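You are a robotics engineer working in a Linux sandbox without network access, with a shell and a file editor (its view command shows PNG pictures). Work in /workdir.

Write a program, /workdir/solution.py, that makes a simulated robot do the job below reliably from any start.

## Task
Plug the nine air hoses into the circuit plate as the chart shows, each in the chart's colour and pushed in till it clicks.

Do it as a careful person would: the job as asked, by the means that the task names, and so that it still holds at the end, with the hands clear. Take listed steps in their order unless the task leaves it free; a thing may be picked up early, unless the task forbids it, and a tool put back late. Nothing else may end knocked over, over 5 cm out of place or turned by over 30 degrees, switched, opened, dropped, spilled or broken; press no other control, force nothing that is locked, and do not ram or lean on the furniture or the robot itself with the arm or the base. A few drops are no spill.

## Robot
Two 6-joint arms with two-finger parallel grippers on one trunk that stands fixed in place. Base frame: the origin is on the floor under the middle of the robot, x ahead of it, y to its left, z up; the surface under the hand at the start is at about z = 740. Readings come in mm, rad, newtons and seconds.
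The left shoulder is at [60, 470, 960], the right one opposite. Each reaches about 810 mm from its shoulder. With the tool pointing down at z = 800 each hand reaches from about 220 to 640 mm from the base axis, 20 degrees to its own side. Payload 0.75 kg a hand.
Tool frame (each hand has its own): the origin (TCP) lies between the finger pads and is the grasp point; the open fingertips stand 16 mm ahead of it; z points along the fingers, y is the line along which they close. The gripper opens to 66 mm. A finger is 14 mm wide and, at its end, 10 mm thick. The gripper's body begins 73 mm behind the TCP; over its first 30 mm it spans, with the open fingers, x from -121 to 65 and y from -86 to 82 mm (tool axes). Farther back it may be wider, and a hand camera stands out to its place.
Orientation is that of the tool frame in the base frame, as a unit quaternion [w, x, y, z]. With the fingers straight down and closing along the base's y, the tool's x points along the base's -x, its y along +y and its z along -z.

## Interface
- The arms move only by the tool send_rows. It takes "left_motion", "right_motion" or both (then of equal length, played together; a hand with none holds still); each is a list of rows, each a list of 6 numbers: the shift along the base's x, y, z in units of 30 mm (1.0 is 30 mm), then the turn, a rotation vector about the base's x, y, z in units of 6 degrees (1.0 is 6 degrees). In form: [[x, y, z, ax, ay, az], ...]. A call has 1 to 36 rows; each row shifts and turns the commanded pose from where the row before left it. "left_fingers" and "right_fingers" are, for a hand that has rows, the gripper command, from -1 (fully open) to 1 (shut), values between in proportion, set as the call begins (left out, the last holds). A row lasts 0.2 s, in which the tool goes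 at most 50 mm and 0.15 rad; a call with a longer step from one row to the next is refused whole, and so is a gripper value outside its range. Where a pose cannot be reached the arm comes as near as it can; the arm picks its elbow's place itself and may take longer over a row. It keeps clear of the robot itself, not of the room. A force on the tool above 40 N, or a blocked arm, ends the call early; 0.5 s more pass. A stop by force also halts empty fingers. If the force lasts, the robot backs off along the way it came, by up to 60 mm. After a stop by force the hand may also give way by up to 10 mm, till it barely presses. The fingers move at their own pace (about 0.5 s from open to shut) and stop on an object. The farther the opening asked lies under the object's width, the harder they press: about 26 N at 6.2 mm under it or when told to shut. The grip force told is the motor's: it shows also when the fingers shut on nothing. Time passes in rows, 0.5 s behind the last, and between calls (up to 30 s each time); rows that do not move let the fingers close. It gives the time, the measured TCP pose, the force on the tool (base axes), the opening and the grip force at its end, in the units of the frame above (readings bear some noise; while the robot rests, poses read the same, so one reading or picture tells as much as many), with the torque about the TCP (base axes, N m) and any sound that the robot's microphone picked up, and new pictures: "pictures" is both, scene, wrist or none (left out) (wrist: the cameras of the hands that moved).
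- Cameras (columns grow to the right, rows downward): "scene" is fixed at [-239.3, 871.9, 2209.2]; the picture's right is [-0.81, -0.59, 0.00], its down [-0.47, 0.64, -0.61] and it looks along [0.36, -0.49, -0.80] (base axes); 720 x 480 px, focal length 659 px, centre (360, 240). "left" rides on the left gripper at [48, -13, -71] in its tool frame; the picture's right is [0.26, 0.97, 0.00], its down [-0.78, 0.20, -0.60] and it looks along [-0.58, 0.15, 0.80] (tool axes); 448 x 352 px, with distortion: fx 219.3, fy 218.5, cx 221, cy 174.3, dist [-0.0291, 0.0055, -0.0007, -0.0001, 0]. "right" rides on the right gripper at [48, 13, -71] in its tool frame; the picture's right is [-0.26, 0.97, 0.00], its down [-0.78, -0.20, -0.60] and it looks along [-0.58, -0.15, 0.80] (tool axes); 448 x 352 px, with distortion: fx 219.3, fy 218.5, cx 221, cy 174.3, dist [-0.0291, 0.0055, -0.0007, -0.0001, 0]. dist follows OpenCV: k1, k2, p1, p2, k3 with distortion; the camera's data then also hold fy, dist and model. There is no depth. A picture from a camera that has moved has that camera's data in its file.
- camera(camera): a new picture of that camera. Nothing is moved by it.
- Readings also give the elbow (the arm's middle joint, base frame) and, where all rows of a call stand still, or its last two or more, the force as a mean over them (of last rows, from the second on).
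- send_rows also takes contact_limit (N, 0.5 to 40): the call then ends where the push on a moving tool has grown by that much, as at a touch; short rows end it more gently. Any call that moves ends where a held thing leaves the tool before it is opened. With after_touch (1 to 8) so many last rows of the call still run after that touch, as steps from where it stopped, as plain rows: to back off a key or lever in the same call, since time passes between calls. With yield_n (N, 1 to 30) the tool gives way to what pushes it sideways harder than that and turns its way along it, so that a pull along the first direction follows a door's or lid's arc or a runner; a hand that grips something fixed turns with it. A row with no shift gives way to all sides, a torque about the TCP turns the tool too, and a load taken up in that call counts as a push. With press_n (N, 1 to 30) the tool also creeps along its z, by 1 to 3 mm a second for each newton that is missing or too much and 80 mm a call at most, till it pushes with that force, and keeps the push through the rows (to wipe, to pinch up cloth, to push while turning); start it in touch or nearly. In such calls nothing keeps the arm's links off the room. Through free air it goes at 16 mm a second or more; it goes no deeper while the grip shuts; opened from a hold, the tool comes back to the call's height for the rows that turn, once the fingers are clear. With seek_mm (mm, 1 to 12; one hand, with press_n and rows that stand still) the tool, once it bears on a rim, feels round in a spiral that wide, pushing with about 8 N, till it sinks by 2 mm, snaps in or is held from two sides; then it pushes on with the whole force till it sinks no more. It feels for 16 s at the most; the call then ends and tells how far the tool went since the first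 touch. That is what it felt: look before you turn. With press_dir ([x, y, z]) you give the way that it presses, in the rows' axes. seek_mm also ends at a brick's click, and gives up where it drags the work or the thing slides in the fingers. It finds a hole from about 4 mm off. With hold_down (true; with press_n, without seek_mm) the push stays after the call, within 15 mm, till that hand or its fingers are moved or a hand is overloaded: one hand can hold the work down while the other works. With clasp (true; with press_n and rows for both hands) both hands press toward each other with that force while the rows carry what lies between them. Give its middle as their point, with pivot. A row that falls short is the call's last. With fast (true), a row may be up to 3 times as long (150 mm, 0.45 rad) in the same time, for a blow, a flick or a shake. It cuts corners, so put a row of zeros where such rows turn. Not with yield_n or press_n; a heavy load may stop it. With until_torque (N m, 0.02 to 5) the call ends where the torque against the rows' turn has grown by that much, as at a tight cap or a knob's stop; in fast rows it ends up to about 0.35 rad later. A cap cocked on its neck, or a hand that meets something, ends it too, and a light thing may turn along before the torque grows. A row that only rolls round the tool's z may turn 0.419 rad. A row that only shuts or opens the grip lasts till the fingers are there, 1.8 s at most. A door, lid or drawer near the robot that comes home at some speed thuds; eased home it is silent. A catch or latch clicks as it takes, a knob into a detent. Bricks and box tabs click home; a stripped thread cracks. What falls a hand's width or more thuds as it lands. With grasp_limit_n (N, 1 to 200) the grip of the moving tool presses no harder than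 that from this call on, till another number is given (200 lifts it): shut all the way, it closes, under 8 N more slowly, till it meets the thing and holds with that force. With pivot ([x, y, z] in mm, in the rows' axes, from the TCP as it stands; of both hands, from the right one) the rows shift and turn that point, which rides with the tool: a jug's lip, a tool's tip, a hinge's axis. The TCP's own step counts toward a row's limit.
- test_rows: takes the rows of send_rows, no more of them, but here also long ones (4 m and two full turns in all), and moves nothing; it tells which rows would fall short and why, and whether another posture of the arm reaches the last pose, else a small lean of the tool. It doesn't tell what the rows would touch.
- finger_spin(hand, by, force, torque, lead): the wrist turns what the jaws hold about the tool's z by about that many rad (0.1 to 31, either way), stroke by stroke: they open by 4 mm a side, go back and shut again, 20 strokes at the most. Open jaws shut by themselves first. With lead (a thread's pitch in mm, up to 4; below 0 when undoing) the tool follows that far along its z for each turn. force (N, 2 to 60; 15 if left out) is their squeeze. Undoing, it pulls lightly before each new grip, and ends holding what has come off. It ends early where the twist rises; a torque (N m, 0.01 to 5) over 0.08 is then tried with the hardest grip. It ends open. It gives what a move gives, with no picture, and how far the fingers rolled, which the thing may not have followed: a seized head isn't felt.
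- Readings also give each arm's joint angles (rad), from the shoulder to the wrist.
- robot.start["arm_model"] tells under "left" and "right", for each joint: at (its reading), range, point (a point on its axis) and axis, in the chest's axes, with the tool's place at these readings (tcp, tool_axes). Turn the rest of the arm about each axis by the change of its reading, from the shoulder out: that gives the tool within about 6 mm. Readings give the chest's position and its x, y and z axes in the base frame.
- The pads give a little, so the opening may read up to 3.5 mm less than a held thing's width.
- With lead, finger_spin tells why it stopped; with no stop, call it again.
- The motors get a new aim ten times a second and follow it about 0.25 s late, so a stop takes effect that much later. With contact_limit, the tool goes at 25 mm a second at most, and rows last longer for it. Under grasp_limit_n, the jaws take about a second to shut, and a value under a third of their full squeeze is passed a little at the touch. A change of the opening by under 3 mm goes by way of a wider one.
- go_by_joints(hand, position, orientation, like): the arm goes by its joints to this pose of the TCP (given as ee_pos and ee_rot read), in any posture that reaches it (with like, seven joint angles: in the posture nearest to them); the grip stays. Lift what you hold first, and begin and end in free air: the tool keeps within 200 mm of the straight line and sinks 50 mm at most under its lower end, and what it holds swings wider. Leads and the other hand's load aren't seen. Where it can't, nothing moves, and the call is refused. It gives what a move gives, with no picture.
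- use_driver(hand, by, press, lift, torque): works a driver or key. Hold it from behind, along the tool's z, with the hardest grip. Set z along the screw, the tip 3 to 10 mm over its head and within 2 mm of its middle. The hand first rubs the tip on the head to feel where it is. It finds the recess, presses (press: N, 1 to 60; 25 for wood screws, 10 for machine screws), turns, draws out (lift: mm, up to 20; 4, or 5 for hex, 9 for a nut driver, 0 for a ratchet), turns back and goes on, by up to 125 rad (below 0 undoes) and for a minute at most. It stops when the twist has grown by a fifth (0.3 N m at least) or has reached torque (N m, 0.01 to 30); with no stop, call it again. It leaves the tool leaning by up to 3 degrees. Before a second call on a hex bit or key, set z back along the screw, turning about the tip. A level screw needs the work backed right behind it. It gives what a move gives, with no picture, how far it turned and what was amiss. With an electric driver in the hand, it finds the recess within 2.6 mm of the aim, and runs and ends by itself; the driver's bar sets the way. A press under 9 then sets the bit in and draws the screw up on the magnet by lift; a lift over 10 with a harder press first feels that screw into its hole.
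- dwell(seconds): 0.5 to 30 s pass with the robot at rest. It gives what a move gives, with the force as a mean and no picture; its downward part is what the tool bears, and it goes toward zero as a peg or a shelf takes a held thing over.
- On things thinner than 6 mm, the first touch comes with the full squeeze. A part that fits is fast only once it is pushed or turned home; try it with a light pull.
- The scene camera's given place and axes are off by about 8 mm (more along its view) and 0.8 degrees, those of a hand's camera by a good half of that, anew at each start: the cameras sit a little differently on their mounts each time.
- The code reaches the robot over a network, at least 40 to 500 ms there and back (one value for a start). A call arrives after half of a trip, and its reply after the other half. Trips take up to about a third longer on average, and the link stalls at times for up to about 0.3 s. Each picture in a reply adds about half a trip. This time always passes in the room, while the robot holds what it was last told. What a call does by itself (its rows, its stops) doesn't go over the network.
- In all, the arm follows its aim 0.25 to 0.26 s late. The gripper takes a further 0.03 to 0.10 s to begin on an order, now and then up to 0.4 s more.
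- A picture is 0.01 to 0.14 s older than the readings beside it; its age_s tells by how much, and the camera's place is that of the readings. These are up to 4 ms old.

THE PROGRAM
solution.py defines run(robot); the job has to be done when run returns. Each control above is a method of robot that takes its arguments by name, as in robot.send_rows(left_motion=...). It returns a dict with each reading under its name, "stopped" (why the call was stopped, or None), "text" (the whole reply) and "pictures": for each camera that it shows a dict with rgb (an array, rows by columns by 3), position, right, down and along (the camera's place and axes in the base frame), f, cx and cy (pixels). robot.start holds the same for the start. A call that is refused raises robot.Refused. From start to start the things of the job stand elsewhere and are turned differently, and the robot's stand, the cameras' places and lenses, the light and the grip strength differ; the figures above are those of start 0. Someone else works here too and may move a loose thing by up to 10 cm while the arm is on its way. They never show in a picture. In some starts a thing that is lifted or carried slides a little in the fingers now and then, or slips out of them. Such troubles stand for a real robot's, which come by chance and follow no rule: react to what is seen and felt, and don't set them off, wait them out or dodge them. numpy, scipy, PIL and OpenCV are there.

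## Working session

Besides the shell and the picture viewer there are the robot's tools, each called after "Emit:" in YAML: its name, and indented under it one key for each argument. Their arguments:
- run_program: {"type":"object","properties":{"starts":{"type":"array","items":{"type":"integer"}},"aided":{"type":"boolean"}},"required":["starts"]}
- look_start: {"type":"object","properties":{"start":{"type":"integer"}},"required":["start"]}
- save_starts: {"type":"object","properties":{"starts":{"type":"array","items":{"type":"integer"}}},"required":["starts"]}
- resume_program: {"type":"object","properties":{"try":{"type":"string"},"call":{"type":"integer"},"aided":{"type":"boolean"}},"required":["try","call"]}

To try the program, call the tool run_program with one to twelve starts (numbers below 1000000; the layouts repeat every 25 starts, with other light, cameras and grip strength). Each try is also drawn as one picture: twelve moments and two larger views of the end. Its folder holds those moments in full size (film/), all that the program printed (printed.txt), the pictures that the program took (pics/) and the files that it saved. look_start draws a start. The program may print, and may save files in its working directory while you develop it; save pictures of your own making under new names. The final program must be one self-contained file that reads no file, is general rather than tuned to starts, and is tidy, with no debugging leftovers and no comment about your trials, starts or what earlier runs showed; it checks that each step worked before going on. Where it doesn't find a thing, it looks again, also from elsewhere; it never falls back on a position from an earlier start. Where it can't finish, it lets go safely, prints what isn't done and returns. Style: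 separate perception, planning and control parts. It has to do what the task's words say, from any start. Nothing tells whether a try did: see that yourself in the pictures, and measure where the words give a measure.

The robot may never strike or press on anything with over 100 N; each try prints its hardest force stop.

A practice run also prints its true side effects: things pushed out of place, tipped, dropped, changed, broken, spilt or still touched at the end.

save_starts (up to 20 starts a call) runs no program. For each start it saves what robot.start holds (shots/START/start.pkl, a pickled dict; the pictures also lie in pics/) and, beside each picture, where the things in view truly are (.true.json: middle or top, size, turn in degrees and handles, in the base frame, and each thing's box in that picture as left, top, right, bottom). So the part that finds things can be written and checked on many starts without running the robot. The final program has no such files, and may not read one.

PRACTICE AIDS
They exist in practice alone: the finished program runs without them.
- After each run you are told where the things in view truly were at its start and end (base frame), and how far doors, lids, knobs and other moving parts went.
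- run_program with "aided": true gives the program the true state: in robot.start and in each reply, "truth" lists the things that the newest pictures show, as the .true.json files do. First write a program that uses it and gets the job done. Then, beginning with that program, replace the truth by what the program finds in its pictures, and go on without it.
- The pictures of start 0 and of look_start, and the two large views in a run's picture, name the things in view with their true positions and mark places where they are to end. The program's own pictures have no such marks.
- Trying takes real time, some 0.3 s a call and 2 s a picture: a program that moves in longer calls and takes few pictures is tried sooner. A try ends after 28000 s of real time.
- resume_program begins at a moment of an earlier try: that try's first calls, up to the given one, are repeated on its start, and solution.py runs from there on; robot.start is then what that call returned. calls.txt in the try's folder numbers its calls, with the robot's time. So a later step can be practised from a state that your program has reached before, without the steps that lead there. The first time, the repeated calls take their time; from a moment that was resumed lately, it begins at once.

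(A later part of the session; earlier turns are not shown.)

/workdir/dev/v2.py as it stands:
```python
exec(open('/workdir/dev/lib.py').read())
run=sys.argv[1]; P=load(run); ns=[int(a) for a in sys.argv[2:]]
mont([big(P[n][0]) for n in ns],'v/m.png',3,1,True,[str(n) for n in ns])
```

```bash
cd /workdir; awk '/^3[5-9][0-9] /{f=1} /^48[0-9] /{f=0} f' runs/031_start95/log.txt | cut -c1-260
```

```text
350 send_rows t=689.6 right n=7 p=[420.9, -197.7, 860.1] F=[-1.7, 0.1, 2.0] w=66.0   
351 send_rows t=690.8 right n=3 p=[412.4, -200.0, 851.6] F=[-5.9, -1.7, 1.9] w=66.0   
352 send_rows t=691.8 right n=2 p=[413.1, -197.8, 851.4] F=[-5.2, -2.3, 2.0] w=66.0   
   # left [ 0.37 -0.57  0.59  0.11  0.07  0.01]
   # >> close right
353 send_rows t=693.4 right n=3 p=[414.7, -197.2, 851.1] F=[-1.2, -0.7, 2.6] w=12.4 {'right_fingers': 1.0}  
354 camera {'camera': 'right'}
   # expected [1.4 1.8 8.6] ax[0.81 0.01 0.59] q0.88 ang 54.0 got [5.6 0.3 9.6] ax[ 0.81 -0.07  0.59] q0.50 ang 53.9
   # CHECKPOINT 354 354
   # >> let_go left
355 send_rows t=695.2 left n=3 p=[405.1, -175.9, 893.3] F=[0.7, -0.9, -2.6] w=26.4 {'left_fingers': 0.21212121212121215}  
356 send_rows t=697.3 left n=7 p=[378.6, -135.4, 929.4] F=[5.5, -12.0, -2.0] w=26.4   
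357 send_rows t=701.5 left n=17 p=[376.2, 334.4, 1031.1] F=[5.9, -2.4, 1.7] w=26.4   
   # CHECKPOINT 357 357
   # >> bring_second right V12
358 send_rows t=708.0 right n=27 p=[417.8, -199.4, 907.2] F=[-3.7, -3.5, 0.1] w=12.4   
   # >> plug_in
359 send_rows t=710.5 right n=9 p=[419.3, -199.8, 846.3] F=[0.0, 0.6, 3.7] w=12.4   
360 camera {'camera': 'right'}
   # held [0.4 0.6 7.9] ax[ 0.92 -0.04  0.4 ] q0.58 ang 66.6 port True [0.   0.24 0.03]
   # TROUBLE Setback: the plug has shifted in the fingers
   # >> regroup
361 dwell t=712.5  {'seconds': 1.0}  
362 send_rows t=714.1 right n=5 p=[417.6, -202.3, 864.0] F=[0.8, 1.4, -5.7] w=12.4   
363 camera {'camera': 'right'}
   # CHECKPOINT 363 363
   # >> hand_over
364 send_rows t=719.4 right n=18 p=[383.6, -220.9, 851.8] F=[-3.4, -0.5, 3.2] w=12.4   
365 send_rows t=724.1 left n=19 p=[352.2, -127.8, 944.8] F=[-4.0, 8.9, 1.3] w=65.8 {'left_fingers': -1.0}  
366 camera {'camera': 'left'}
367 camera {'camera': 'right'}
   # neck [-5.11  7.04 -9.92]
368 send_rows t=726.7 left n=8 p=[364.3, -165.7, 893.2] F=[-5.7, 8.9, 0.8] w=65.8   
369 camera {'camera': 'left'}
370 camera {'camera': 'right'}
   # neck [ -4.66   9.13 -12.34]
371 send_rows t=729.1 left n=6 p=[376.8, -193.9, 879.1] F=[-6.4, 13.0, 2.1] w=65.8   
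372 camera {'camera': 'left'}
373 camera {'camera': 'right'}
   # neck [ -5.46   8.93 -12.81]
   # >> settle left
374 send_rows t=730.5 left n=2 p=[376.5, -195.8, 880.4] F=[-0.9, 0.9, 1.1] w=65.8   
375 send_rows t=731.7 left n=3 p=[376.2, -194.0, 873.5] F=[-0.8, 1.7, 1.3] w=65.8   
376 send_rows t=733.5 left n=5 p=[373.4, -193.7, 870.9] F=[2.0, -2.4, -3.8] w=65.8   
   # left [ 2.1  -1.21  7.26 -0.92 -0.49  0.02]
   # >> close left
377 send_rows t=735.1 left n=3 p=[378.2, -192.5, 872.5] F=[5.3, -7.2, -0.2] w=2.5 {'left_fingers': 1.0}  
   # expected [34.7 -3.4 35. ] ax[0.8 0.  0.6] q0.00 ang 53.3 got [32.9  1.6 34.7] ax[0.8 0.  0.6] q0.00 ang 53.0
   # CHECKPOINT 377 377
   # >> let_go right
378 send_rows t=736.2 right n=3 p=[384.3, -222.2, 850.5] F=[-0.8, -0.7, -0.4] w=26.3 {'right_fingers': 0.21212121212121215} stopped in row 1 (left hand): the held thing left the tool; the commanded pose is now the measured one 
379 send_rows t=738.2 right n=7 p=[380.8, -277.1, 873.7] F=[3.4, 1.6, -5.8] w=26.4   
380 send_rows t=743.5 right n=23 p=[380.7, -321.7, 1033.7] F=[1.8, 0.0, -3.4] w=26.4   
381 go_by_joints t=744.3 right n=0 p=[380.9, -321.4, 1033.9] F=[-1.5, -0.6, 1.2] w=26.4 {'hand': 'right', 'position': [382.66666374532383, -319.91457736317034, 1037.8485595373063], 'orientation': [0.12114534163639092, -0.1592653924947337, 0.9789306133532506, 0
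   # CHECKPOINT 381 381
   # >> retrieve
382 send_rows t=747.0 right n=9 p=[469.6, -243.3, 965.8] F=[-9.1, -4.4, -2.6] w=66.1 {'right_fingers': -1.0}  
383 camera {'camera': 'right'}
384 send_rows t=749.1 right n=6 p=[473.5, -311.5, 963.0] F=[11.6, 3.0, 1.3] w=66.1   
385 camera {'camera': 'right'}
386 send_rows t=751.7 right n=9 p=[379.9, -319.5, 1033.3] F=[5.4, 2.7, 1.5] w=66.1   
   # loose [ 715.2 -241.3  859.7] ax[ 0.81  0.1  -0.58] q0.89 ang 125.7 True True
   # loose [ 395.4 -232.2  762.9] ax[0.95 0.02 0.31] q0.88 ang 71.9 True False
   # cost 109.6
387 send_rows t=756.0 right n=8 p=[516.4, -243.2, 965.5] F=[-7.9, -4.5, -2.6] w=66.1 {'right_fingers': -1.0}  
388 camera {'camera': 'right'}
389 send_rows t=758.0 right n=6 p=[519.6, -313.9, 963.5] F=[11.0, 2.7, 1.0] w=66.1   
390 camera {'camera': 'right'}
391 send_rows t=760.2 right n=7 p=[380.4, -320.8, 1031.3] F=[6.5, 3.2, 1.3] w=66.1   
   # loose [ 729.2 -241.2  882.4] ax[ 0.86  0.11 -0.5 ] q0.96 ang 120.5 True True
   # loose [ 715.5 -241.1  859.4] ax[ 0.81  0.11 -0.57] q0.98 ang 125.1 True True
392 send_rows t=764.4 right n=12 p=[460.5, -145.6, 965.3] F=[-0.5, -0.2, 2.8] w=66.1 {'right_fingers': -1.0}  
393 camera {'camera': 'right'}
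394 send_rows t=767.9 right n=12 p=[460.4, -214.9, 964.3] F=[8.8, 5.5, 0.7] w=66.1   
395 camera {'camera': 'right'}
396 send_rows t=771.1 right n=11 p=[380.5, -321.7, 1033.8] F=[5.2, 3.5, 1.7] w=66.1   
   # loose [ 395.8 -231.8  762.7] ax[ 1.    0.03 -0.01] q0.78 ang 90.5 False False
   # cost 40.79
   # retrieve [ 395.8 -231.8  762.7] ax[ 1.    0.03 -0.01] q0.78 ang 90.5 right [ 0.   0.  12.1] ax[0.81 0.   0.59] q0.00 ang 54.0 [ 0.82  0.44  2.25  1.47 -0.4   2.38]
397 send_rows t=780.8 right n=36 p=[354.1, -256.3, 830.0] F=[-4.0, -11.8, 2.8] w=28.0 {'right_fingers': 0.1515151515151515}  
398 send_rows t=781.6 right n=1 p=[354.8, -255.8, 829.2] F=[-3.4, -11.5, 3.3] w=28.0 {'right_fingers': 0.1515151515151515}  
399 send_rows t=783.7 right n=7 p=[374.1, -239.9, 798.9] F=[-4.6, -5.2, 2.2] w=28.0   
400 camera {'camera': 'right'}
   # refit [ 394.8 -231.2  764.2] ax[0.99 0.08 0.07] q0.98 ang 85.7
401 send_rows t=785.6 right n=6 p=[376.0, -238.9, 797.2] F=[-2.9, -2.7, 5.6] w=28.9  stopped in row 6 (right hand): the force on the tool passed its limit at 53 N (the readings are from after the 
402 send_rows t=787.0 right n=4 p=[372.8, -237.8, 795.9] F=[-0.1, 1.8, -5.9] w=25.8   
   # TROUBLE Setback: a move has failed: stopped in row 6 (right hand): the force on the tool passed its limit at 53 N (the readings are from after the stop) (hand on the other arm); the commanded pose is now the measured one
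   # >> regroup
403 dwell t=788.6  {'seconds': 1.0}  
404 send_rows t=790.0 left n=3 p=[400.9, -180.2, 871.7] F=[-1.6, 6.1, 0.3] w=25.5 {'left_fingers': 0.21212121212121215}  
405 send_rows t=792.1 left n=7 p=[394.3, -127.1, 890.5] F=[7.6, -11.5, -2.9] w=26.1   
406 send_rows t=796.0 left n=16 p=[384.6, 340.1, 1013.6] F=[6.6, -2.5, 0.9] w=26.1   
407 send_rows t=797.2 right n=3 p=[374.9, -236.3, 798.6] F=[0.2, 1.2, -2.1] w=27.9 {'right_fingers': 0.1515151515151515}  
408 send_rows t=799.0 right n=6 p=[357.3, -237.7, 835.8] F=[5.0, 2.7, -3.4] w=27.9   
409 send_rows t=800.9 right n=6 p=[335.5, -238.4, 863.7] F=[3.8, 4.0, -3.7] w=27.9   
410 send_rows t=809.0 right n=36 p=[381.3, -322.1, 1033.8] F=[1.3, 1.1, -3.3] w=27.9   
411 go_by_joints t=809.8 right n=0 p=[381.2, -320.6, 1033.7] F=[-5.1, -2.6, -3.0] w=27.9 {'hand': 'right', 'position': [383.4763090823644, -319.092994508255, 1039.4463518250075], 'orientation': [0.11949130788453911, -0.15884928285340938, 0.9792599571473295, 0.
   # CHECKPOINT 411 411
   # >> retrieve
412 send_rows t=812.4 right n=9 p=[468.5, -242.5, 969.5] F=[-8.7, -3.9, -1.9] w=66.1 {'right_fingers': -1.0}  
413 camera {'camera': 'right'}
414 send_rows t=814.4 right n=6 p=[470.4, -315.3, 967.8] F=[10.2, 2.9, 0.4] w=66.1   
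415 camera {'camera': 'right'}
416 send_rows t=817.0 right n=9 p=[380.5, -321.8, 1032.3] F=[6.2, 2.4, 2.4] w=66.1   
   # loose [ 716.2 -241.1  858.8] ax[ 0.81  0.11 -0.57] q0.97 ang 125.3 True True
   # loose [ 395.2 -232.   762.7] ax[0.95 0.06 0.3 ] q0.88 ang 72.7 True False
   # cost 120.35
417 send_rows t=820.5 right n=8 p=[516.1, -243.9, 967.3] F=[-8.5, -3.7, -2.4] w=66.1 {'right_fingers': -1.0}  
418 camera {'camera': 'right'}
419 send_rows t=822.5 right n=6 p=[517.6, -313.7, 967.3] F=[10.7, 3.8, 1.2] w=66.1   
420 camera {'camera': 'right'}
421 send_rows t=824.7 right n=7 p=[380.8, -323.1, 1032.0] F=[6.1, 2.1, 1.1] w=66.1   
   # loose [ 715.2 -241.3  859.7] ax[ 0.81  0.11 -0.57] q0.97 ang 125.2 True True
   # loose [ 728.6 -241.3  882.7] ax[ 0.86  0.12 -0.5 ] q0.98 ang 120.2 True True
422 send_rows t=827.9 right n=9 p=[458.8, -146.1, 967.4] F=[-7.4, -6.4, -2.1] w=66.1 {'right_fingers': -1.0}  
423 camera {'camera': 'right'}
424 send_rows t=829.9 right n=6 p=[458.3, -216.2, 965.7] F=[9.3, 5.3, 0.6] w=66.1   
425 camera {'camera': 'right'}
426 send_rows t=832.1 right n=7 p=[380.4, -321.4, 1032.6] F=[5.5, 2.9, 2.6] w=66.1   
   # loose [ 395.7 -231.8  762.9] ax[ 1.    0.04 -0.01] q0.76 ang 90.5 False False
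   # cost 57.02
   # retrieve [ 395.7 -231.8  762.9] ax[ 1.    0.04 -0.01] q0.76 ang 90.5 right [ 0.   0.  10.7] ax[0.95 0.   0.32] q0.00 ang 71.2 [ 0.72  0.45  2.07 -0.51  0.44 -2.02]
427 send_rows t=839.9 right n=30 p=[370.2, -225.4, 838.3] F=[0.1, -1.1, 2.4] w=27.8 {'right_fingers': 0.1515151515151515}  
428 send_rows t=841.9 right n=7 p=[386.2, -223.2, 802.3] F=[-3.5, -2.7, 1.8] w=27.8   
429 camera {'camera': 'right'}
   # refit [ 395.7 -231.4  765.2] ax[0.99 0.09 0.1 ] q0.94 ang 84.3
430 send_rows t=843.8 right n=6 p=[385.4, -224.3, 797.7] F=[-3.1, -4.6, 5.6] w=28.2  stopped in row 6 (right hand): the force on the tool passed its limit at 56 N (the readings are from after the 
431 send_rows t=845.2 right n=4 p=[387.9, -221.5, 805.2] F=[-1.4, -1.0, -3.5] w=25.8   
   # TROUBLE Setback: a move has failed: stopped in row 6 (right hand): the force on the tool passed its limit at 56 N (the readings are from after the stop); the commanded pose is now the measured one
   # >> regroup
432 dwell t=846.8  {'seconds': 1.0}  
433 send_rows t=848.0 right n=3 p=[389.1, -221.9, 806.1] F=[-1.6, -1.4, -2.9] w=27.7 {'right_fingers': 0.1515151515151515}  
434 send_rows t=850.0 right n=7 p=[367.2, -223.9, 859.5] F=[2.8, 2.5, -4.0] w=27.7   
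435 send_rows t=856.7 right n=30 p=[381.5, -321.7, 1035.3] F=[2.1, 2.0, -3.4] w=27.7   
436 go_by_joints t=857.5 right n=0 p=[379.8, -321.7, 1031.5] F=[-4.5, -2.2, -1.2] w=27.7 {'hand': 'right', 'position': [381.5907576079404, -320.26726651681986, 1036.4758966653667], 'orientation': [0.11367509177404117, -0.15912331966753918, 0.9799843300181099, 
   # CHECKPOINT 436 436
   # >> retrieve
437 send_rows t=860.2 right n=9 p=[469.5, -243.8, 969.3] F=[-9.4, -4.6, -2.1] w=65.8 {'right_fingers': -1.0}  
438 camera {'camera': 'right'}
439 send_rows t=862.3 right n=6 p=[470.8, -314.6, 968.5] F=[8.4, 3.4, 0.3] w=65.8   
440 camera {'camera': 'right'}
441 send_rows t=864.9 right n=9 p=[380.8, -321.8, 1033.9] F=[5.7, 2.0, 1.3] w=65.8   
   # loose [ 716.4 -241.2  858.5] ax[ 0.81  0.1  -0.57] q0.95 ang 125.3 True True
   # loose [ 395.  -232.   760.5] ax[0.99 0.07 0.13] q0.89 ang 82.2 False False
   # cost 82.95
442 send_rows t=868.5 right n=8 p=[515.6, -242.9, 967.8] F=[-9.4, -4.6, -1.1] w=65.8 {'right_fingers': -1.0}  
443 camera {'camera': 'right'}
444 send_rows t=870.6 right n=6 p=[516.5, -313.8, 966.5] F=[7.3, 1.9, -0.7] w=65.8   
445 camera {'camera': 'right'}
446 send_rows t=872.8 right n=7 p=[379.9, -319.9, 1034.0] F=[4.8, 2.5, 0.7] w=65.8   
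   # loose [ 729.1 -241.4  882.4] ax[ 0.85  0.11 -0.51] q0.96 ang 120.9 True True
   # loose [ 715.5 -241.4  859.4] ax[ 0.81  0.11 -0.57] q1.00 ang 125.1 True True
447 send_rows t=876.5 right n=9 p=[460.5, -146.5, 964.6] F=[-7.2, -6.5, -1.4] w=65.8 {'right_fingers': -1.0}  
448 camera {'camera': 'right'}
449 send_rows t=878.6 right n=6 p=[462.8, -217.9, 964.1] F=[8.8, 6.3, 0.1] w=65.8   
450 camera {'camera': 'right'}
451 send_rows t=880.8 right n=7 p=[380.0, -321.5, 1034.9] F=[5.2, 3.2, 1.1] w=65.8   
   # loose [ 395.9 -231.7  762.8] ax[0.99 0.08 0.14] q0.75 ang 82.1 False False
   # cost 80.96
452 send_rows t=884.9 right n=9 p=[412.8, -145.6, 969.9] F=[-7.4, -6.1, -1.8] w=65.8 {'right_fingers': -1.0}  
453 camera {'camera': 'right'}
454 send_rows t=886.9 right n=6 p=[413.6, -214.2, 967.4] F=[8.8, 4.7, 0.4] w=65.8   
455 camera {'camera': 'right'}
456 send_rows t=889.6 right n=9 p=[380.5, -321.2, 1031.2] F=[6.7, 2.5, 1.4] w=65.8   
   # loose [ 395.1 -232.   763.5] ax[0.85 0.13 0.52] q1.00 ang 58.7 True False
   # cost 132.96
457 send_rows t=893.6 right n=9 p=[359.2, -241.3, 969.4] F=[-5.8, -3.8, -2.0] w=65.8 {'right_fingers': -1.0}  
458 camera {'camera': 'right'}
459 send_rows t=895.6 right n=6 p=[361.1, -312.1, 969.6] F=[7.7, 2.5, 0.3] w=65.8   
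460 camera {'camera': 'right'}
461 send_rows t=898.2 right n=9 p=[380.5, -322.2, 1033.5] F=[5.5, 2.5, 1.3] w=65.8   
   # retrieve [ 395.9 -231.7  762.8] ax[0.99 0.08 0.14] q0.75 ang 82.1 right [ 0.   0.  10.7] ax[0.95 0.   0.32] q0.00 ang 71.2 [ 0.57  0.41  2.31 -0.52 -0.18 -2.08]
462 send_rows t=905.3 right n=30 p=[362.2, -255.6, 832.5] F=[-1.3, 1.0, 0.6] w=28.0 {'right_fingers': 0.1515151515151515}  
463 send_rows t=908.8 right n=14 p=[376.7, -226.5, 799.6] F=[-3.0, -2.7, 1.6] w=28.0   
464 camera {'camera': 'right'}
   # refit [ 395.7 -230.3  765.4] ax[ 0.98 -0.02  0.22] q1.00 ang 77.4
465 send_rows t=910.8 right n=6 p=[384.2, -227.8, 780.6] F=[-1.0, -1.6, 2.2] w=27.9   
466 camera {'camera': 'right'}
   # refit [ 395.8 -229.7  765. ] ax[ 0.99 -0.    0.14] q0.98 ang 81.9
   # >> settle right
467 send_rows t=912.2 right n=3 p=[387.6, -227.2, 772.4] F=[-7.7, -6.6, 11.3] w=27.9   
468 send_rows t=913.5 right n=2 p=[388.4, -226.7, 772.9] F=[-7.1, -7.3, 10.8] w=27.9   
469 send_rows t=914.5 right n=2 p=[388.8, -226.5, 772.8] F=[-8.3, -8.9, 10.7] w=27.9   
   # left [ 0.45  1.99  0.8  -0.31  1.05  0.32]
   # >> close right
470 send_rows t=915.9 right n=3 p=[387.8, -220.0, 772.6] F=[-2.5, -2.4, 4.4] w=12.6 {'right_fingers': 1.0}  
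471 camera {'camera': 'right'}
   # expected [ 1.4  4.7 10.4] ax[0.94 0.   0.35] q0.98 ang 69.8 got [ 0.5  0.2 11.6] ax[0.94 0.02 0.34] q0.98 ang 70.1
472 send_rows t=918.9 right n=10 p=[396.5, -219.1, 837.9] F=[1.4, 0.8, -4.0] w=12.6   
   # CHECKPOINT 472 472
   # >> hand_over
473 send_rows t=925.4 right n=25 p=[384.1, -223.8, 854.1] F=[-4.4, -0.5, 2.8] w=12.7   
474 send_rows t=930.1 left n=19 p=[361.2, -123.8, 928.8] F=[-4.2, 7.7, 0.4] w=65.9 {'left_fingers': -1.0}  
475 camera {'camera': 'left'}
476 camera {'camera': 'right'}
   # neck [ -6.49   7.43 -11.88]
477 send_rows t=932.5 left n=7 p=[371.5, -161.6, 876.9] F=[-5.4, 9.3, 1.1] w=65.9   
478 camera {'camera': 'left'}
479 camera {'camera': 'right'}
   # neck [ -7.57   7.57 -14.  ]
```

```bash
cd /workdir; export OMP_NUM_THREADS=1 OPENBLAS_NUM_THREADS=1; python3 dev/v2.py 031_start95 372 373 400 425 429 464; grep -n "^430 \|^401 " runs/031_start95/calls.txt | cut -c1-600; cat dev/lib.py
```

```text
401:401 785.6 s send_rows
430:430 843.8 s send_rows
import glob,pickle,sys,time,os
for _f in sorted(glob.glob('/workdir/src/[a-z]_*.py')): exec(compile(open(_f).read(),_f,'exec'))
np.set_printoptions(precision=2, suppress=True, linewidth=200)
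def pics_of(path):
    L=pickle.load(open(path,'rb')); V=[]
    for i,o in enumerate(L):
        for h in HANDS:
            if h in o.get('pictures',{}) and h+'_ee_pos' in o:
                p=Picture(h,o['pictures'][h],joint_angles(o,h)); p.i=i; p.o=o; V.append(p)
    return V
sys.path.insert(0,"/workdir/dev"); from mont import mont
def drawplug(im,p,plug,col=(0,255,0),S=1):
    pts,_=outline(p,plug); f=lambda P: np.round(((np.clip(p.project(P),-2000,2000)+.5)*S-.5)*8).astype(np.int32)
    cv2.polylines(im,[f(pts)],True,col,1,cv2.LINE_AA,3); cv2.polylines(im,[f(plug.point(np.array([BARREL_HALF,BARREL_HALF+PIN_LENGTH])))],False,col,1,cv2.LINE_AA,3)
def big(p,S=1): return cv2.resize(p.rgb[...,::-1].copy(),None,fx=S,fy=S,interpolation=cv2.INTER_CUBIC)
def crop(p,plugs,P=None,half=50,S=4):
    im=big(p,S)
    for pl,c in zip(plugs,[(0,255,0),(255,0,255),(255,255,0),(255,255,255)]*9): drawplug(im,p,pl,c,S)
    uv=(p.project(plugs[0].centre if P is None else P)+.5)*S
    return cv2.getRectSubPix(im,(2*half*S,)*2,(float(round(uv[0]))+.5,float(round(uv[1]))+.5))
exec(open('/workdir/dev/rec.py').read().replace('Rig.look=_look2','').replace('Rig.send=_send2',''))
def load(run):
    if os.path.exists(f'/workdir/runs/{run}/pics.pkl'): return {n:(p,T) for n,p,T in unplain(pickle.load(open(f'/workdir/runs/{run}/pics.pkl','rb')))}
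    f=open(f'/workdir/runs/{run}/pics.seq','rb'); out={}
    try:
        while True:
            n,p,T=unplain(pickle.load(f)); out[n]=(p,T)
    except EOFError: return out
def moves(run): return unplain(pickle.load(open(f'/workdir/runs/{run}/moves.pkl','rb')))
```

View /workdir/v/m.png

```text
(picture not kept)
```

```bash
cd /workdir; sed -n 1,400p src/d_plan.py
```

```text
# =============================================================================
# Planning: postures, obstacles and routes
# =============================================================================

FULL_OPENING = 66.0
PICK_OPENING = 28.0
PINCH_OPENING = 17.0
RELEASE_OPENING = 26.0
HOLDING = 2 * BARREL_RADIUS


class Trouble(Exception):
    """A step did not work out."""


def shortfall(value, wanted):
    return np.maximum(wanted - value, 0.0) ** 2


def cheapest(options, further=lambda option: 0.0):
    """The best of (cost, option) pairs; further(option) is a cost on top, worked out only where it matters."""
    best = (np.inf, None)
    for cost, option in sorted(options, key=lambda pair: pair[0]):
        if cost > best[0] - 0.7:
            break
        best = min(best, (cost + further(option), option), key=lambda pair: pair[0])
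    return best


def chosen(pair, purpose):
    if pair[1] is None:
        raise Trouble(f'no way found to {purpose}')
    return pair[1]


def strain(q, precise=False):
    """The cost of a posture near the arm's limits or folded up on itself; precise work also needs a bent wrist."""
    return (150 * shortfall(q[2], 0.7) + 400 * shortfall(2.5, q[2]) + 2000 * shortfall(JOINT_HIGH[1] - q[1], 0.17)
            + 0.3 * abs(q[3]) + 40 * np.sum(shortfall(2.4, np.abs(q[[3, 5]]))) + precise * 300 * shortfall(abs(q[4]), 0.3))


def postures_near(hand, pose):
    """The postures for a pose, drawn towards the shoulder as far as is needed to reach it easily."""
    homeward = unit(np.r_[(SHOULDER[hand] - pose.p)[:2], 0])
    for distance in range(0, 400, 10):
        options = [q for q in postures(hand, pose.shifted(homeward * distance)) if q[2] > 0.62]
        if options:
            return options
    raise Trouble(f'the {hand} arm cannot reach {pose.p.round()}')


def posture_near(hand, pose, like=None):
    return min(postures_near(hand, pose), key=lambda q: strain(q) if like is None else norm(q - like))


def shifted_posture(hand, q, shift):
    """The posture like q that has the hand shifted, as far as the arm reaches."""
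    return posture_near(hand, forward(hand, q).shifted(shift), q)


def posture_towards(hand, q, pose):
    """The posture close to q that comes nearest to a pose; the tool's turn gives way rather than its place."""
    weights, low, high = np.array([1.0] * 3 + [50.0] * 3), np.where(np.arange(6) == 2, 0.55, JOINT_LOW + 0.06), JOINT_HIGH - 0.06
    free = np.ones(6)
    for _ in range(4):
        J = arm_jacobian(hand, q) * weights[:, None] * free
        q = q + np.linalg.solve(J.T @ J + 200 * np.eye(6), J.T @ (weights * forward(hand, q).step_to(pose)))
        free *= (low < q) & (q < high)
        q = np.clip(q, low, high)
    return q


def straight_path(hand, start, goal, count=12):
    """Postures along the straight way from the posture `start` to the pose `goal`, without a flip of the wrist."""
    origin = forward(hand, start)
    step, path = origin.step_to(goal), [start]
    for share in np.arange(1, count + 1) / count:
        pose = origin.moved(step * share)
        q = nearest_posture(hand, pose, path[-1], 0.0)
        path.append(posture_towards(hand, path[-1], pose) if q is None or np.abs(q - path[-1]).max() > 0.5 else q)
    return path


def along(path, share):
    """The posture a share of the way along a list of postures."""
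    place = share * (len(path) - 1)
    index = min(int(place), len(path) - 2)
    return path[index] + (place - index) * (path[index + 1] - path[index])


def stretches(paths, first, last):
    """The parts of some hands' paths between two shares of the way."""
    return {hand: [along(path, share) for share in np.linspace(first, last, 17)] for hand, path in paths.items()}


@lru_cache(None)
def hand_shape(hand, opening, padding=0.0):
    """Boxes (middles and half sizes) that cover a hand, and points on their edges, in its tool frame."""
    camera = -13 * SIDE[hand]
    boxes = [[(-27, -86, -112), (22, 86, -76)], [(30, camera - 16, -98), (62, camera + 16, -72)],
             [(-121, -28, -140), (-60, 28, -105)], [(-60, -38, -235), (38, 38, -105)]]
    for sign in (1, -1):
        for half, thickness, back, front in ((7, 10, -6, FINGERTIP), (17, 16, -28, -6), (28, 27, -76, -28)):
            inner, outer = sorted((sign * opening / 2, sign * (opening / 2 + thickness)))
            boxes.append([(-half, inner, back), (half, outer, front)])
    middles, halves = np.mean(boxes, axis=1), np.diff(boxes, axis=1)[:, 0] / 2
    halves[:4] += padding
    edges = np.array([s for s in itertools.product((-1, 0, 1), repeat=3) if s.count(0) < 2])
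    return middles, halves, (middles[:, None] + halves[:, None] * edges).reshape(-1, 3)


def gaps_to_hand(hand, pose, opening, points, padding=0.0):
    """Signed distances from points to a hand."""
    middles, halves, _ = hand_shape(hand, opening, padding)
    beyond = np.abs(np.ascontiguousarray(pose.to_local(points).T) - middles[..., None]) - halves[..., None]
    return (np.sqrt(np.square(np.maximum(beyond, 0)).sum(1)) + np.minimum(beyond.max(1), 0)).min(0)


def hand_points(hand, pose, opening, padding=0.0):
    return pose.to_world(hand_shape(hand, opening, padding)[2])


def clash(poses, openings):
    """The cost of the hands coming near each other; their bodies need more room than their fingers."""
    if norm(poses['left'].p - poses['right'].p) > 450:
        return 0.0
    gap = min(gaps_to_hand(hand, poses[hand], openings[hand],
                           hand_points(other, poses[other], openings[other], 8), 8).min() for hand, other in OTHER.items())
    return 0.5 * shortfall(gap, 8)


def platform_gap(hand, pose, opening):
    """The distance between a hand and the robot's own platform."""
    if pose.p[0] > PLATFORM_EDGE[0] + 250 or pose.p[2] > PLATFORM_EDGE[2] + 180:
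        return np.inf
    edge = PLATFORM_EDGE + np.outer(pose.p[1] + np.arange(-200, 201, 10), [0, 1, 0])
    beyond = (hand_points(hand, pose, opening) - PLATFORM_EDGE)[:, [0, 2]]
    return min(gaps_to_hand(hand, pose, opening, edge).min(), beyond.max(1).min())


def slack(length, plugs):
    """How much longer a hose is than the way between two plugs."""
    first, second = (plug.point(-BARREL_HALF - FERRULE_LENGTH - 15) for plug in plugs)
    return length - norm(first - second)


def tautness(length, plugs):
    """The cost of stretching a hose between two plugs."""
    return 0.3 * shortfall(slack(length, plugs), 50)


def hose_room(plugs, length):
    """Points of the room that a hose takes between two upright plugs: its arch, leaning either way, and the eye in it."""
    first, second = (plug.tail for plug in plugs)
    t = np.linspace(0, 1, 13)[:, None]
    chord = first + (second - first) * t * t * (3 - 2 * t)
    rises = np.arange(20, 130, 5)[:, None, None] * (4 * t * (1 - t)) ** 0.7
    lengths = np.linalg.norm(np.diff(chord + rises * UP, axis=1), axis=2).sum(1)
    rise, aside = rises[np.argmin(np.abs(lengths - length))], 0.35 * unit(np.cross(second - first, UP))
    return np.vstack([(chord + rise * lean)[1:-1] for lean in (UP, 0.94 * UP + aside, 0.94 * UP - aside, 0.6 * UP)])


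def entanglement(hand, pose, opening, hose):
    """The cost of a hand's nearness to the points of hoses."""
    return 0.01 * shortfall(gaps_to_hand(hand, pose, opening, hose), 15).sum() if len(hose) else 0.0


def plug_over(port, height):
    """An upright plug whose tip is `height` over a port's mouth."""
    return Plug(port + (height + PIN_LENGTH + BARREL_HALF) * UP, -UP)


def seated_plug(port):
    return plug_over(port, -PIN_LENGTH)


class Scene:
    """What the hands have to keep clear of: table, wall, chart, plate and the hoses plugged so far."""

    def __init__(self, plate, seated=(), setbacks=(), boxes=PLATE_OUTLINE):
        self.plate = plate
        self.boxes = boxes
        self.seated = set(seated)
        self.setbacks = setbacks        # (hand, pose) at which a step has failed; the next plan differs
        self.plugs = np.array([self.port(name) + height * UP for name in seated for height in (8, 19, 29)])
        self.hoses = np.vstack([np.empty((0, 3))] + [self.hose(ports[0]) for _, *ports in CHART])

    def port(self, name):
        return self.plate.to_world(PORT_LAYOUT[PORT_NAMES.index(name)])

    def hose(self, name):
        """The room taken by the hose of a port, if both its ends are in."""
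        colour, *ports = next(hose for hose in CHART if name in hose)
        if not self.seated.issuperset(ports):
            return np.empty((0, 3))
        return hose_room([seated_plug(self.port(port)) for port in ports], HOSE_LENGTH[colour])

    def with_ports(self, *names):
        return Scene(self.plate, self.seated.union(names), self.setbacks)

    def seated_plugs(self):
        return [seated_plug(self.port(name)) for name in self.seated]

    def in_detail(self):
        return Scene(self.plate, self.seated, self.setbacks, PLATE_PARTS)

    def clearances(self, points):
        """How far points are over the table and the plate's fittings, and from the chart and the wall."""
        x, y, z = self.plate.to_local(points).T
        height = z + PORT_HEIGHT
        beyond = np.array([-x, x, -y, y, z]) - (self.boxes * [-1, 1, -1, 1, 1])[..., None]
        return np.array([height, beyond.max(1).min(0),
                         np.maximum((225 - x) * 0.87 + height * 0.5, np.abs(y) - 250), y + 555]).min(1)

    def crowding(self, hand, pose, opening):
        """The cost of a hand's nearness to all that."""
        cost = shortfall(self.clearances(hand_points(hand, pose, opening)), [-1, 4, 15, 5]) @ [2, 1, 0.5, 0.1]
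        cost += 0.5 * shortfall(platform_gap(hand, pose, opening), 12)
        if len(self.plugs):
            cost += 0.5 * shortfall(gaps_to_hand(hand, pose, opening, self.plugs).reshape(-1, 3).min(1) - 7, 10).sum()
        cost += entanglement(hand, pose, opening, self.hoses)
        failures = sum(np.exp(-norm(pose.step_to(failed) / ([35] * 3 + [0.3] * 3)) ** 2)
                       for failing, failed in self.setbacks if failing == hand)
        return float(cost + 6 * failures * (1 + failures))

    def obstruction(self, plug):
        """The cost of a carried plug's nearness to all that."""
        points = np.array([plug.tip, plug.centre])
        cost = shortfall(self.clearances(points)[1], 12)
        for others, weight in ((self.plugs, 0.3), (self.hoses, 0.03)):
            if len(others):
                cost += weight * shortfall(np.linalg.norm(others[:, None] - points, axis=2).min(), 22)
        return float(cost)


def route(scene, starts, goals, openings, load):
    """Lists of postures that take the hands to `goals`, which gives each moving hand postures to choose from.

    load(poses, openings) is the cost of the hose in hand.
    """
    def effort(paths):
        return sum(np.abs(np.diff(path, axis=0)).sum() + strain(path[-1]) for path in paths.values())

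    def risk(paths):
        total = 0.0
        for share in np.linspace(0, 1, 20)[1:-1]:
            poses = {hand: forward(hand, along(paths[hand], share) if hand in paths else starts[hand]) for hand in HANDS}
            total += clash(poses, openings) + load(poses, openings) + sum(
                scene.crowding(hand, poses[hand], openings[hand]) + 0.1 * shortfall(poses[hand].p[2], floors[hand])
                for hand in paths)
        return total / 4

    def detour(hand, path, rise, retreat, shares):
        start, goal = (forward(hand, q) for q in path)
        vias = []
        for share in shares:
            q = along(path, share)
            pose = forward(hand, q)
            place = start.p + share * (goal.p - start.p) + rise * UP + retreat * unit(SHOULDER[hand] - pose.p)
            try:
                vias.append(posture_near(hand, Pose(place, pose.R), q))
            except Trouble:
                vias.append(q)
        return [path[0], *vias, path[1]]

    floors = {hand: min(forward(hand, starts[hand]).p[2], forward(hand, goals[hand][0]).p[2]) - 5 for hand in goals}
    direct = [{hand: [starts[hand], q] for hand, q in zip(goals, choice)} for choice in itertools.product(*goals.values())]
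    detours = [{hand: detour(hand, path, rise, retreat, shares) for hand, path in paths.items()}
               for paths in sorted(direct, key=effort)[:2] for shares in ((0.25, 0.75), (0.05, 0.95))
               for rise, retreat in ((0, 0), (50, 0), (110, 0), (0, 30), (50, 50))]
    return cheapest([(effort(paths), paths) for paths in direct + detours], risk)[1]


# =============================================================================
# Planning: picking, handing over and plugging in
# =============================================================================

GRIP_ANGLE = np.radians(54)     # between the fingers and a held plug's pin
NECK = 50.0                     # how far behind a barrel's middle a helping hand holds the hose
HANDOVER_Z = 985.0              # of a hanging plug: over all plugged hoses
HANG_AHEAD = 72.0               # how far ahead of the holding hand the free plug hangs
# The stages in which a hand comes up to a hanging plug: how far back it is along its fingers, and on the level.
STAND_OFFS = ((90, 10), (18, 18), (0, 0))


def grip_at(centre, angle, ahead=0.0):
    """A plug as it sits between the fingers, in the tool's frame."""
    axis = np.array([np.sin(angle), 0, np.cos(angle)])
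    return Plug(centre + ahead * axis, axis)


def grip_angle(grip):
    return float(np.arctan2(grip.axis[0], grip.axis[2]))


def table_grip(angle):
    """The grip on a lying plug that has the fingertips' lower corners on the table."""
    depth = FINGER_HALF * abs(np.cos(angle)) + FINGERTIP * np.sin(angle) - BARREL_RADIUS - 0.5
    return grip_at([0, 0, depth / np.sin(angle)], angle)


def neck_grip(angle):
    return grip_at([0, 0, 7.5], angle, NECK)


AIR_GRIP = grip_at([1.5, 0, 9.5], GRIP_ANGLE)
NECK_GRIP = neck_grip(GRIP_ANGLE)


def by_the_neck(grip):
    return grip.centre @ grip.axis > 0.8 * NECK


def free_length(colour, *grips):
    """A hose's length; held by the neck, it is like a shorter one held by the plug."""
    return HOSE_LENGTH[colour] - (NECK - 6) * sum(by_the_neck(grip) for grip in grips)


def fit_for_plugging(grip):
    """Whether the fingers hold the barrel well, and they and the camera stay clear of the port."""
    foremost, deepest = np.array([[FINGER_HALF, 0, FINGERTIP], [-FINGER_HALF, 0, FINGERTIP]]) - grip.centre
    return (abs(grip_angle(grip) - GRIP_ANGLE + 0.02) < 0.2 and -2 < foremost @ grip.axis < BARREL_HALF - 1
            and np.cross(deepest, grip.axis)[1] > 2.5)


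def pose_around(plug, grip, azimuth):
    """The tool's pose that has `plug` at `grip` in its frame, with the fingers closing across `azimuth`."""
    def frame(axis, across):
        across = unit(across - (across @ axis) * axis)
        return np.column_stack([across[[1, 2, 0]] * axis[[2, 0, 1]] - across[[2, 0, 1]] * axis[[1, 2, 0]], across, axis])

    R = frame(plug.axis, about_z(azimuth)[:, 1]) @ frame(grip.axis, np.array([0, 1.0, 0])).T
    return Pose(plug.centre - R @ grip.centre, R)


def azimuths(hand, first, last, step):
    """Directions for a hand's fingers, given in degrees from straight ahead towards the other arm."""
    return -SIDE[hand] * np.radians(np.arange(first, last + 1, step))


def places_round(place, radii, heights):
    return [place + radius * about_z(turn)[:, 0] + height * UP
            for radius in radii for turn in np.radians(np.arange(0, 360, 30)) for height in heights]


def rest_postures(scene, hand):
    return postures_near(hand, Pose([scene.plate.p[0] - 30, 330 * SIDE[hand], 1030], leaning(-0.3 * SIDE[hand], 0.2)))


def on_bench(scene, place):
    """Whether a plug can lie at a place; the chart and the next bench have things of the same colours."""
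    x, y, _ = scene.plate.to_local(place)
    return -180 < x < 420 and abs(y) < 620 and (place[2] < TABLE_Z + 15 or scene.clearances(place[None])[2] > 25)


def over_plate(scene, place, margin=0.0):
    x, y, _ = scene.plate.to_local(place)
    return bool(np.all(np.array([-x, x, -y, y]) < PLATE_PARTS[0, :4] * [-1, 1, -1, 1] + margin))


def on_table(scene, picture, plug):
    """Whether a plug that seems to lie at the table's level is on the table and not on the plate."""
    return (on_bench(scene, plug.centre) and not over_plate(scene, plug.centre)
            and not any(looks_like(picture, plug, other) for other in scene.seated_plugs()))


def viewing_pose(place, R, distance):
    """The tool's pose that has a place in the camera's view between the open fingers."""
    return Pose(place - R @ (CAMERA_SEAT + distance * np.array([-0.34, 0, 0.94])), R)


def viewing_postures(hand, place, distance):
    """Postures in which the camera has a free view of a place, as much from above as the arm allows."""
    for tilt in np.radians([-20, 0, 15, 30, 45]):
        pose = viewing_pose(place, leaning(heading(place - SHOULDER[hand]) * max(tilt, 0) / 0.8, tilt), distance)
        if any(q[2] > 0.6 for q in postures(hand, pose)):
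            break
    return postures_near(hand, pose)


def plan_view(scene, place, hands, poses):
    """The easiest view of a place on the plate for one of `hands`, past the other hand: cost and (hand, posture)."""
    options = []
    for hand, tilt, distance in itertools.product(hands, (0, 0.25, 0.5, 0.75), (270, 310)):
        for azimuth in azimuths(hand, -30, 120, 30):
            pose, other = viewing_pose(place, leaning(azimuth, tilt), distance), OTHER[hand]
            cost = 0.05 * distance + 4 * abs(tilt - 0.25) + scene.crowding(hand, pose, FULL_OPENING)
            if other not in hands:
                cost += (clash({hand: pose, other: poses[other]}, {hand: FULL_OPENING, other: HOLDING})
                         + 5 * entanglement(other, poses[other], HOLDING, np.linspace(pose.to_world(CAMERA_SEAT), place, 20)))
            options += [(cost + strain(q), (hand, q)) for q in postures(hand, pose)]
    return cheapest(options)


def plan_pick(scene, plugs, neighbours):
    """The easiest of some lying plugs to pick: cost and (plug, hand, grip, posture)."""
    options = []
    for plug, hand, angle in itertools.product(plugs, HANDS, (GRIP_ANGLE, GRIP_ANGLE + 0.09, np.pi / 2)):
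```

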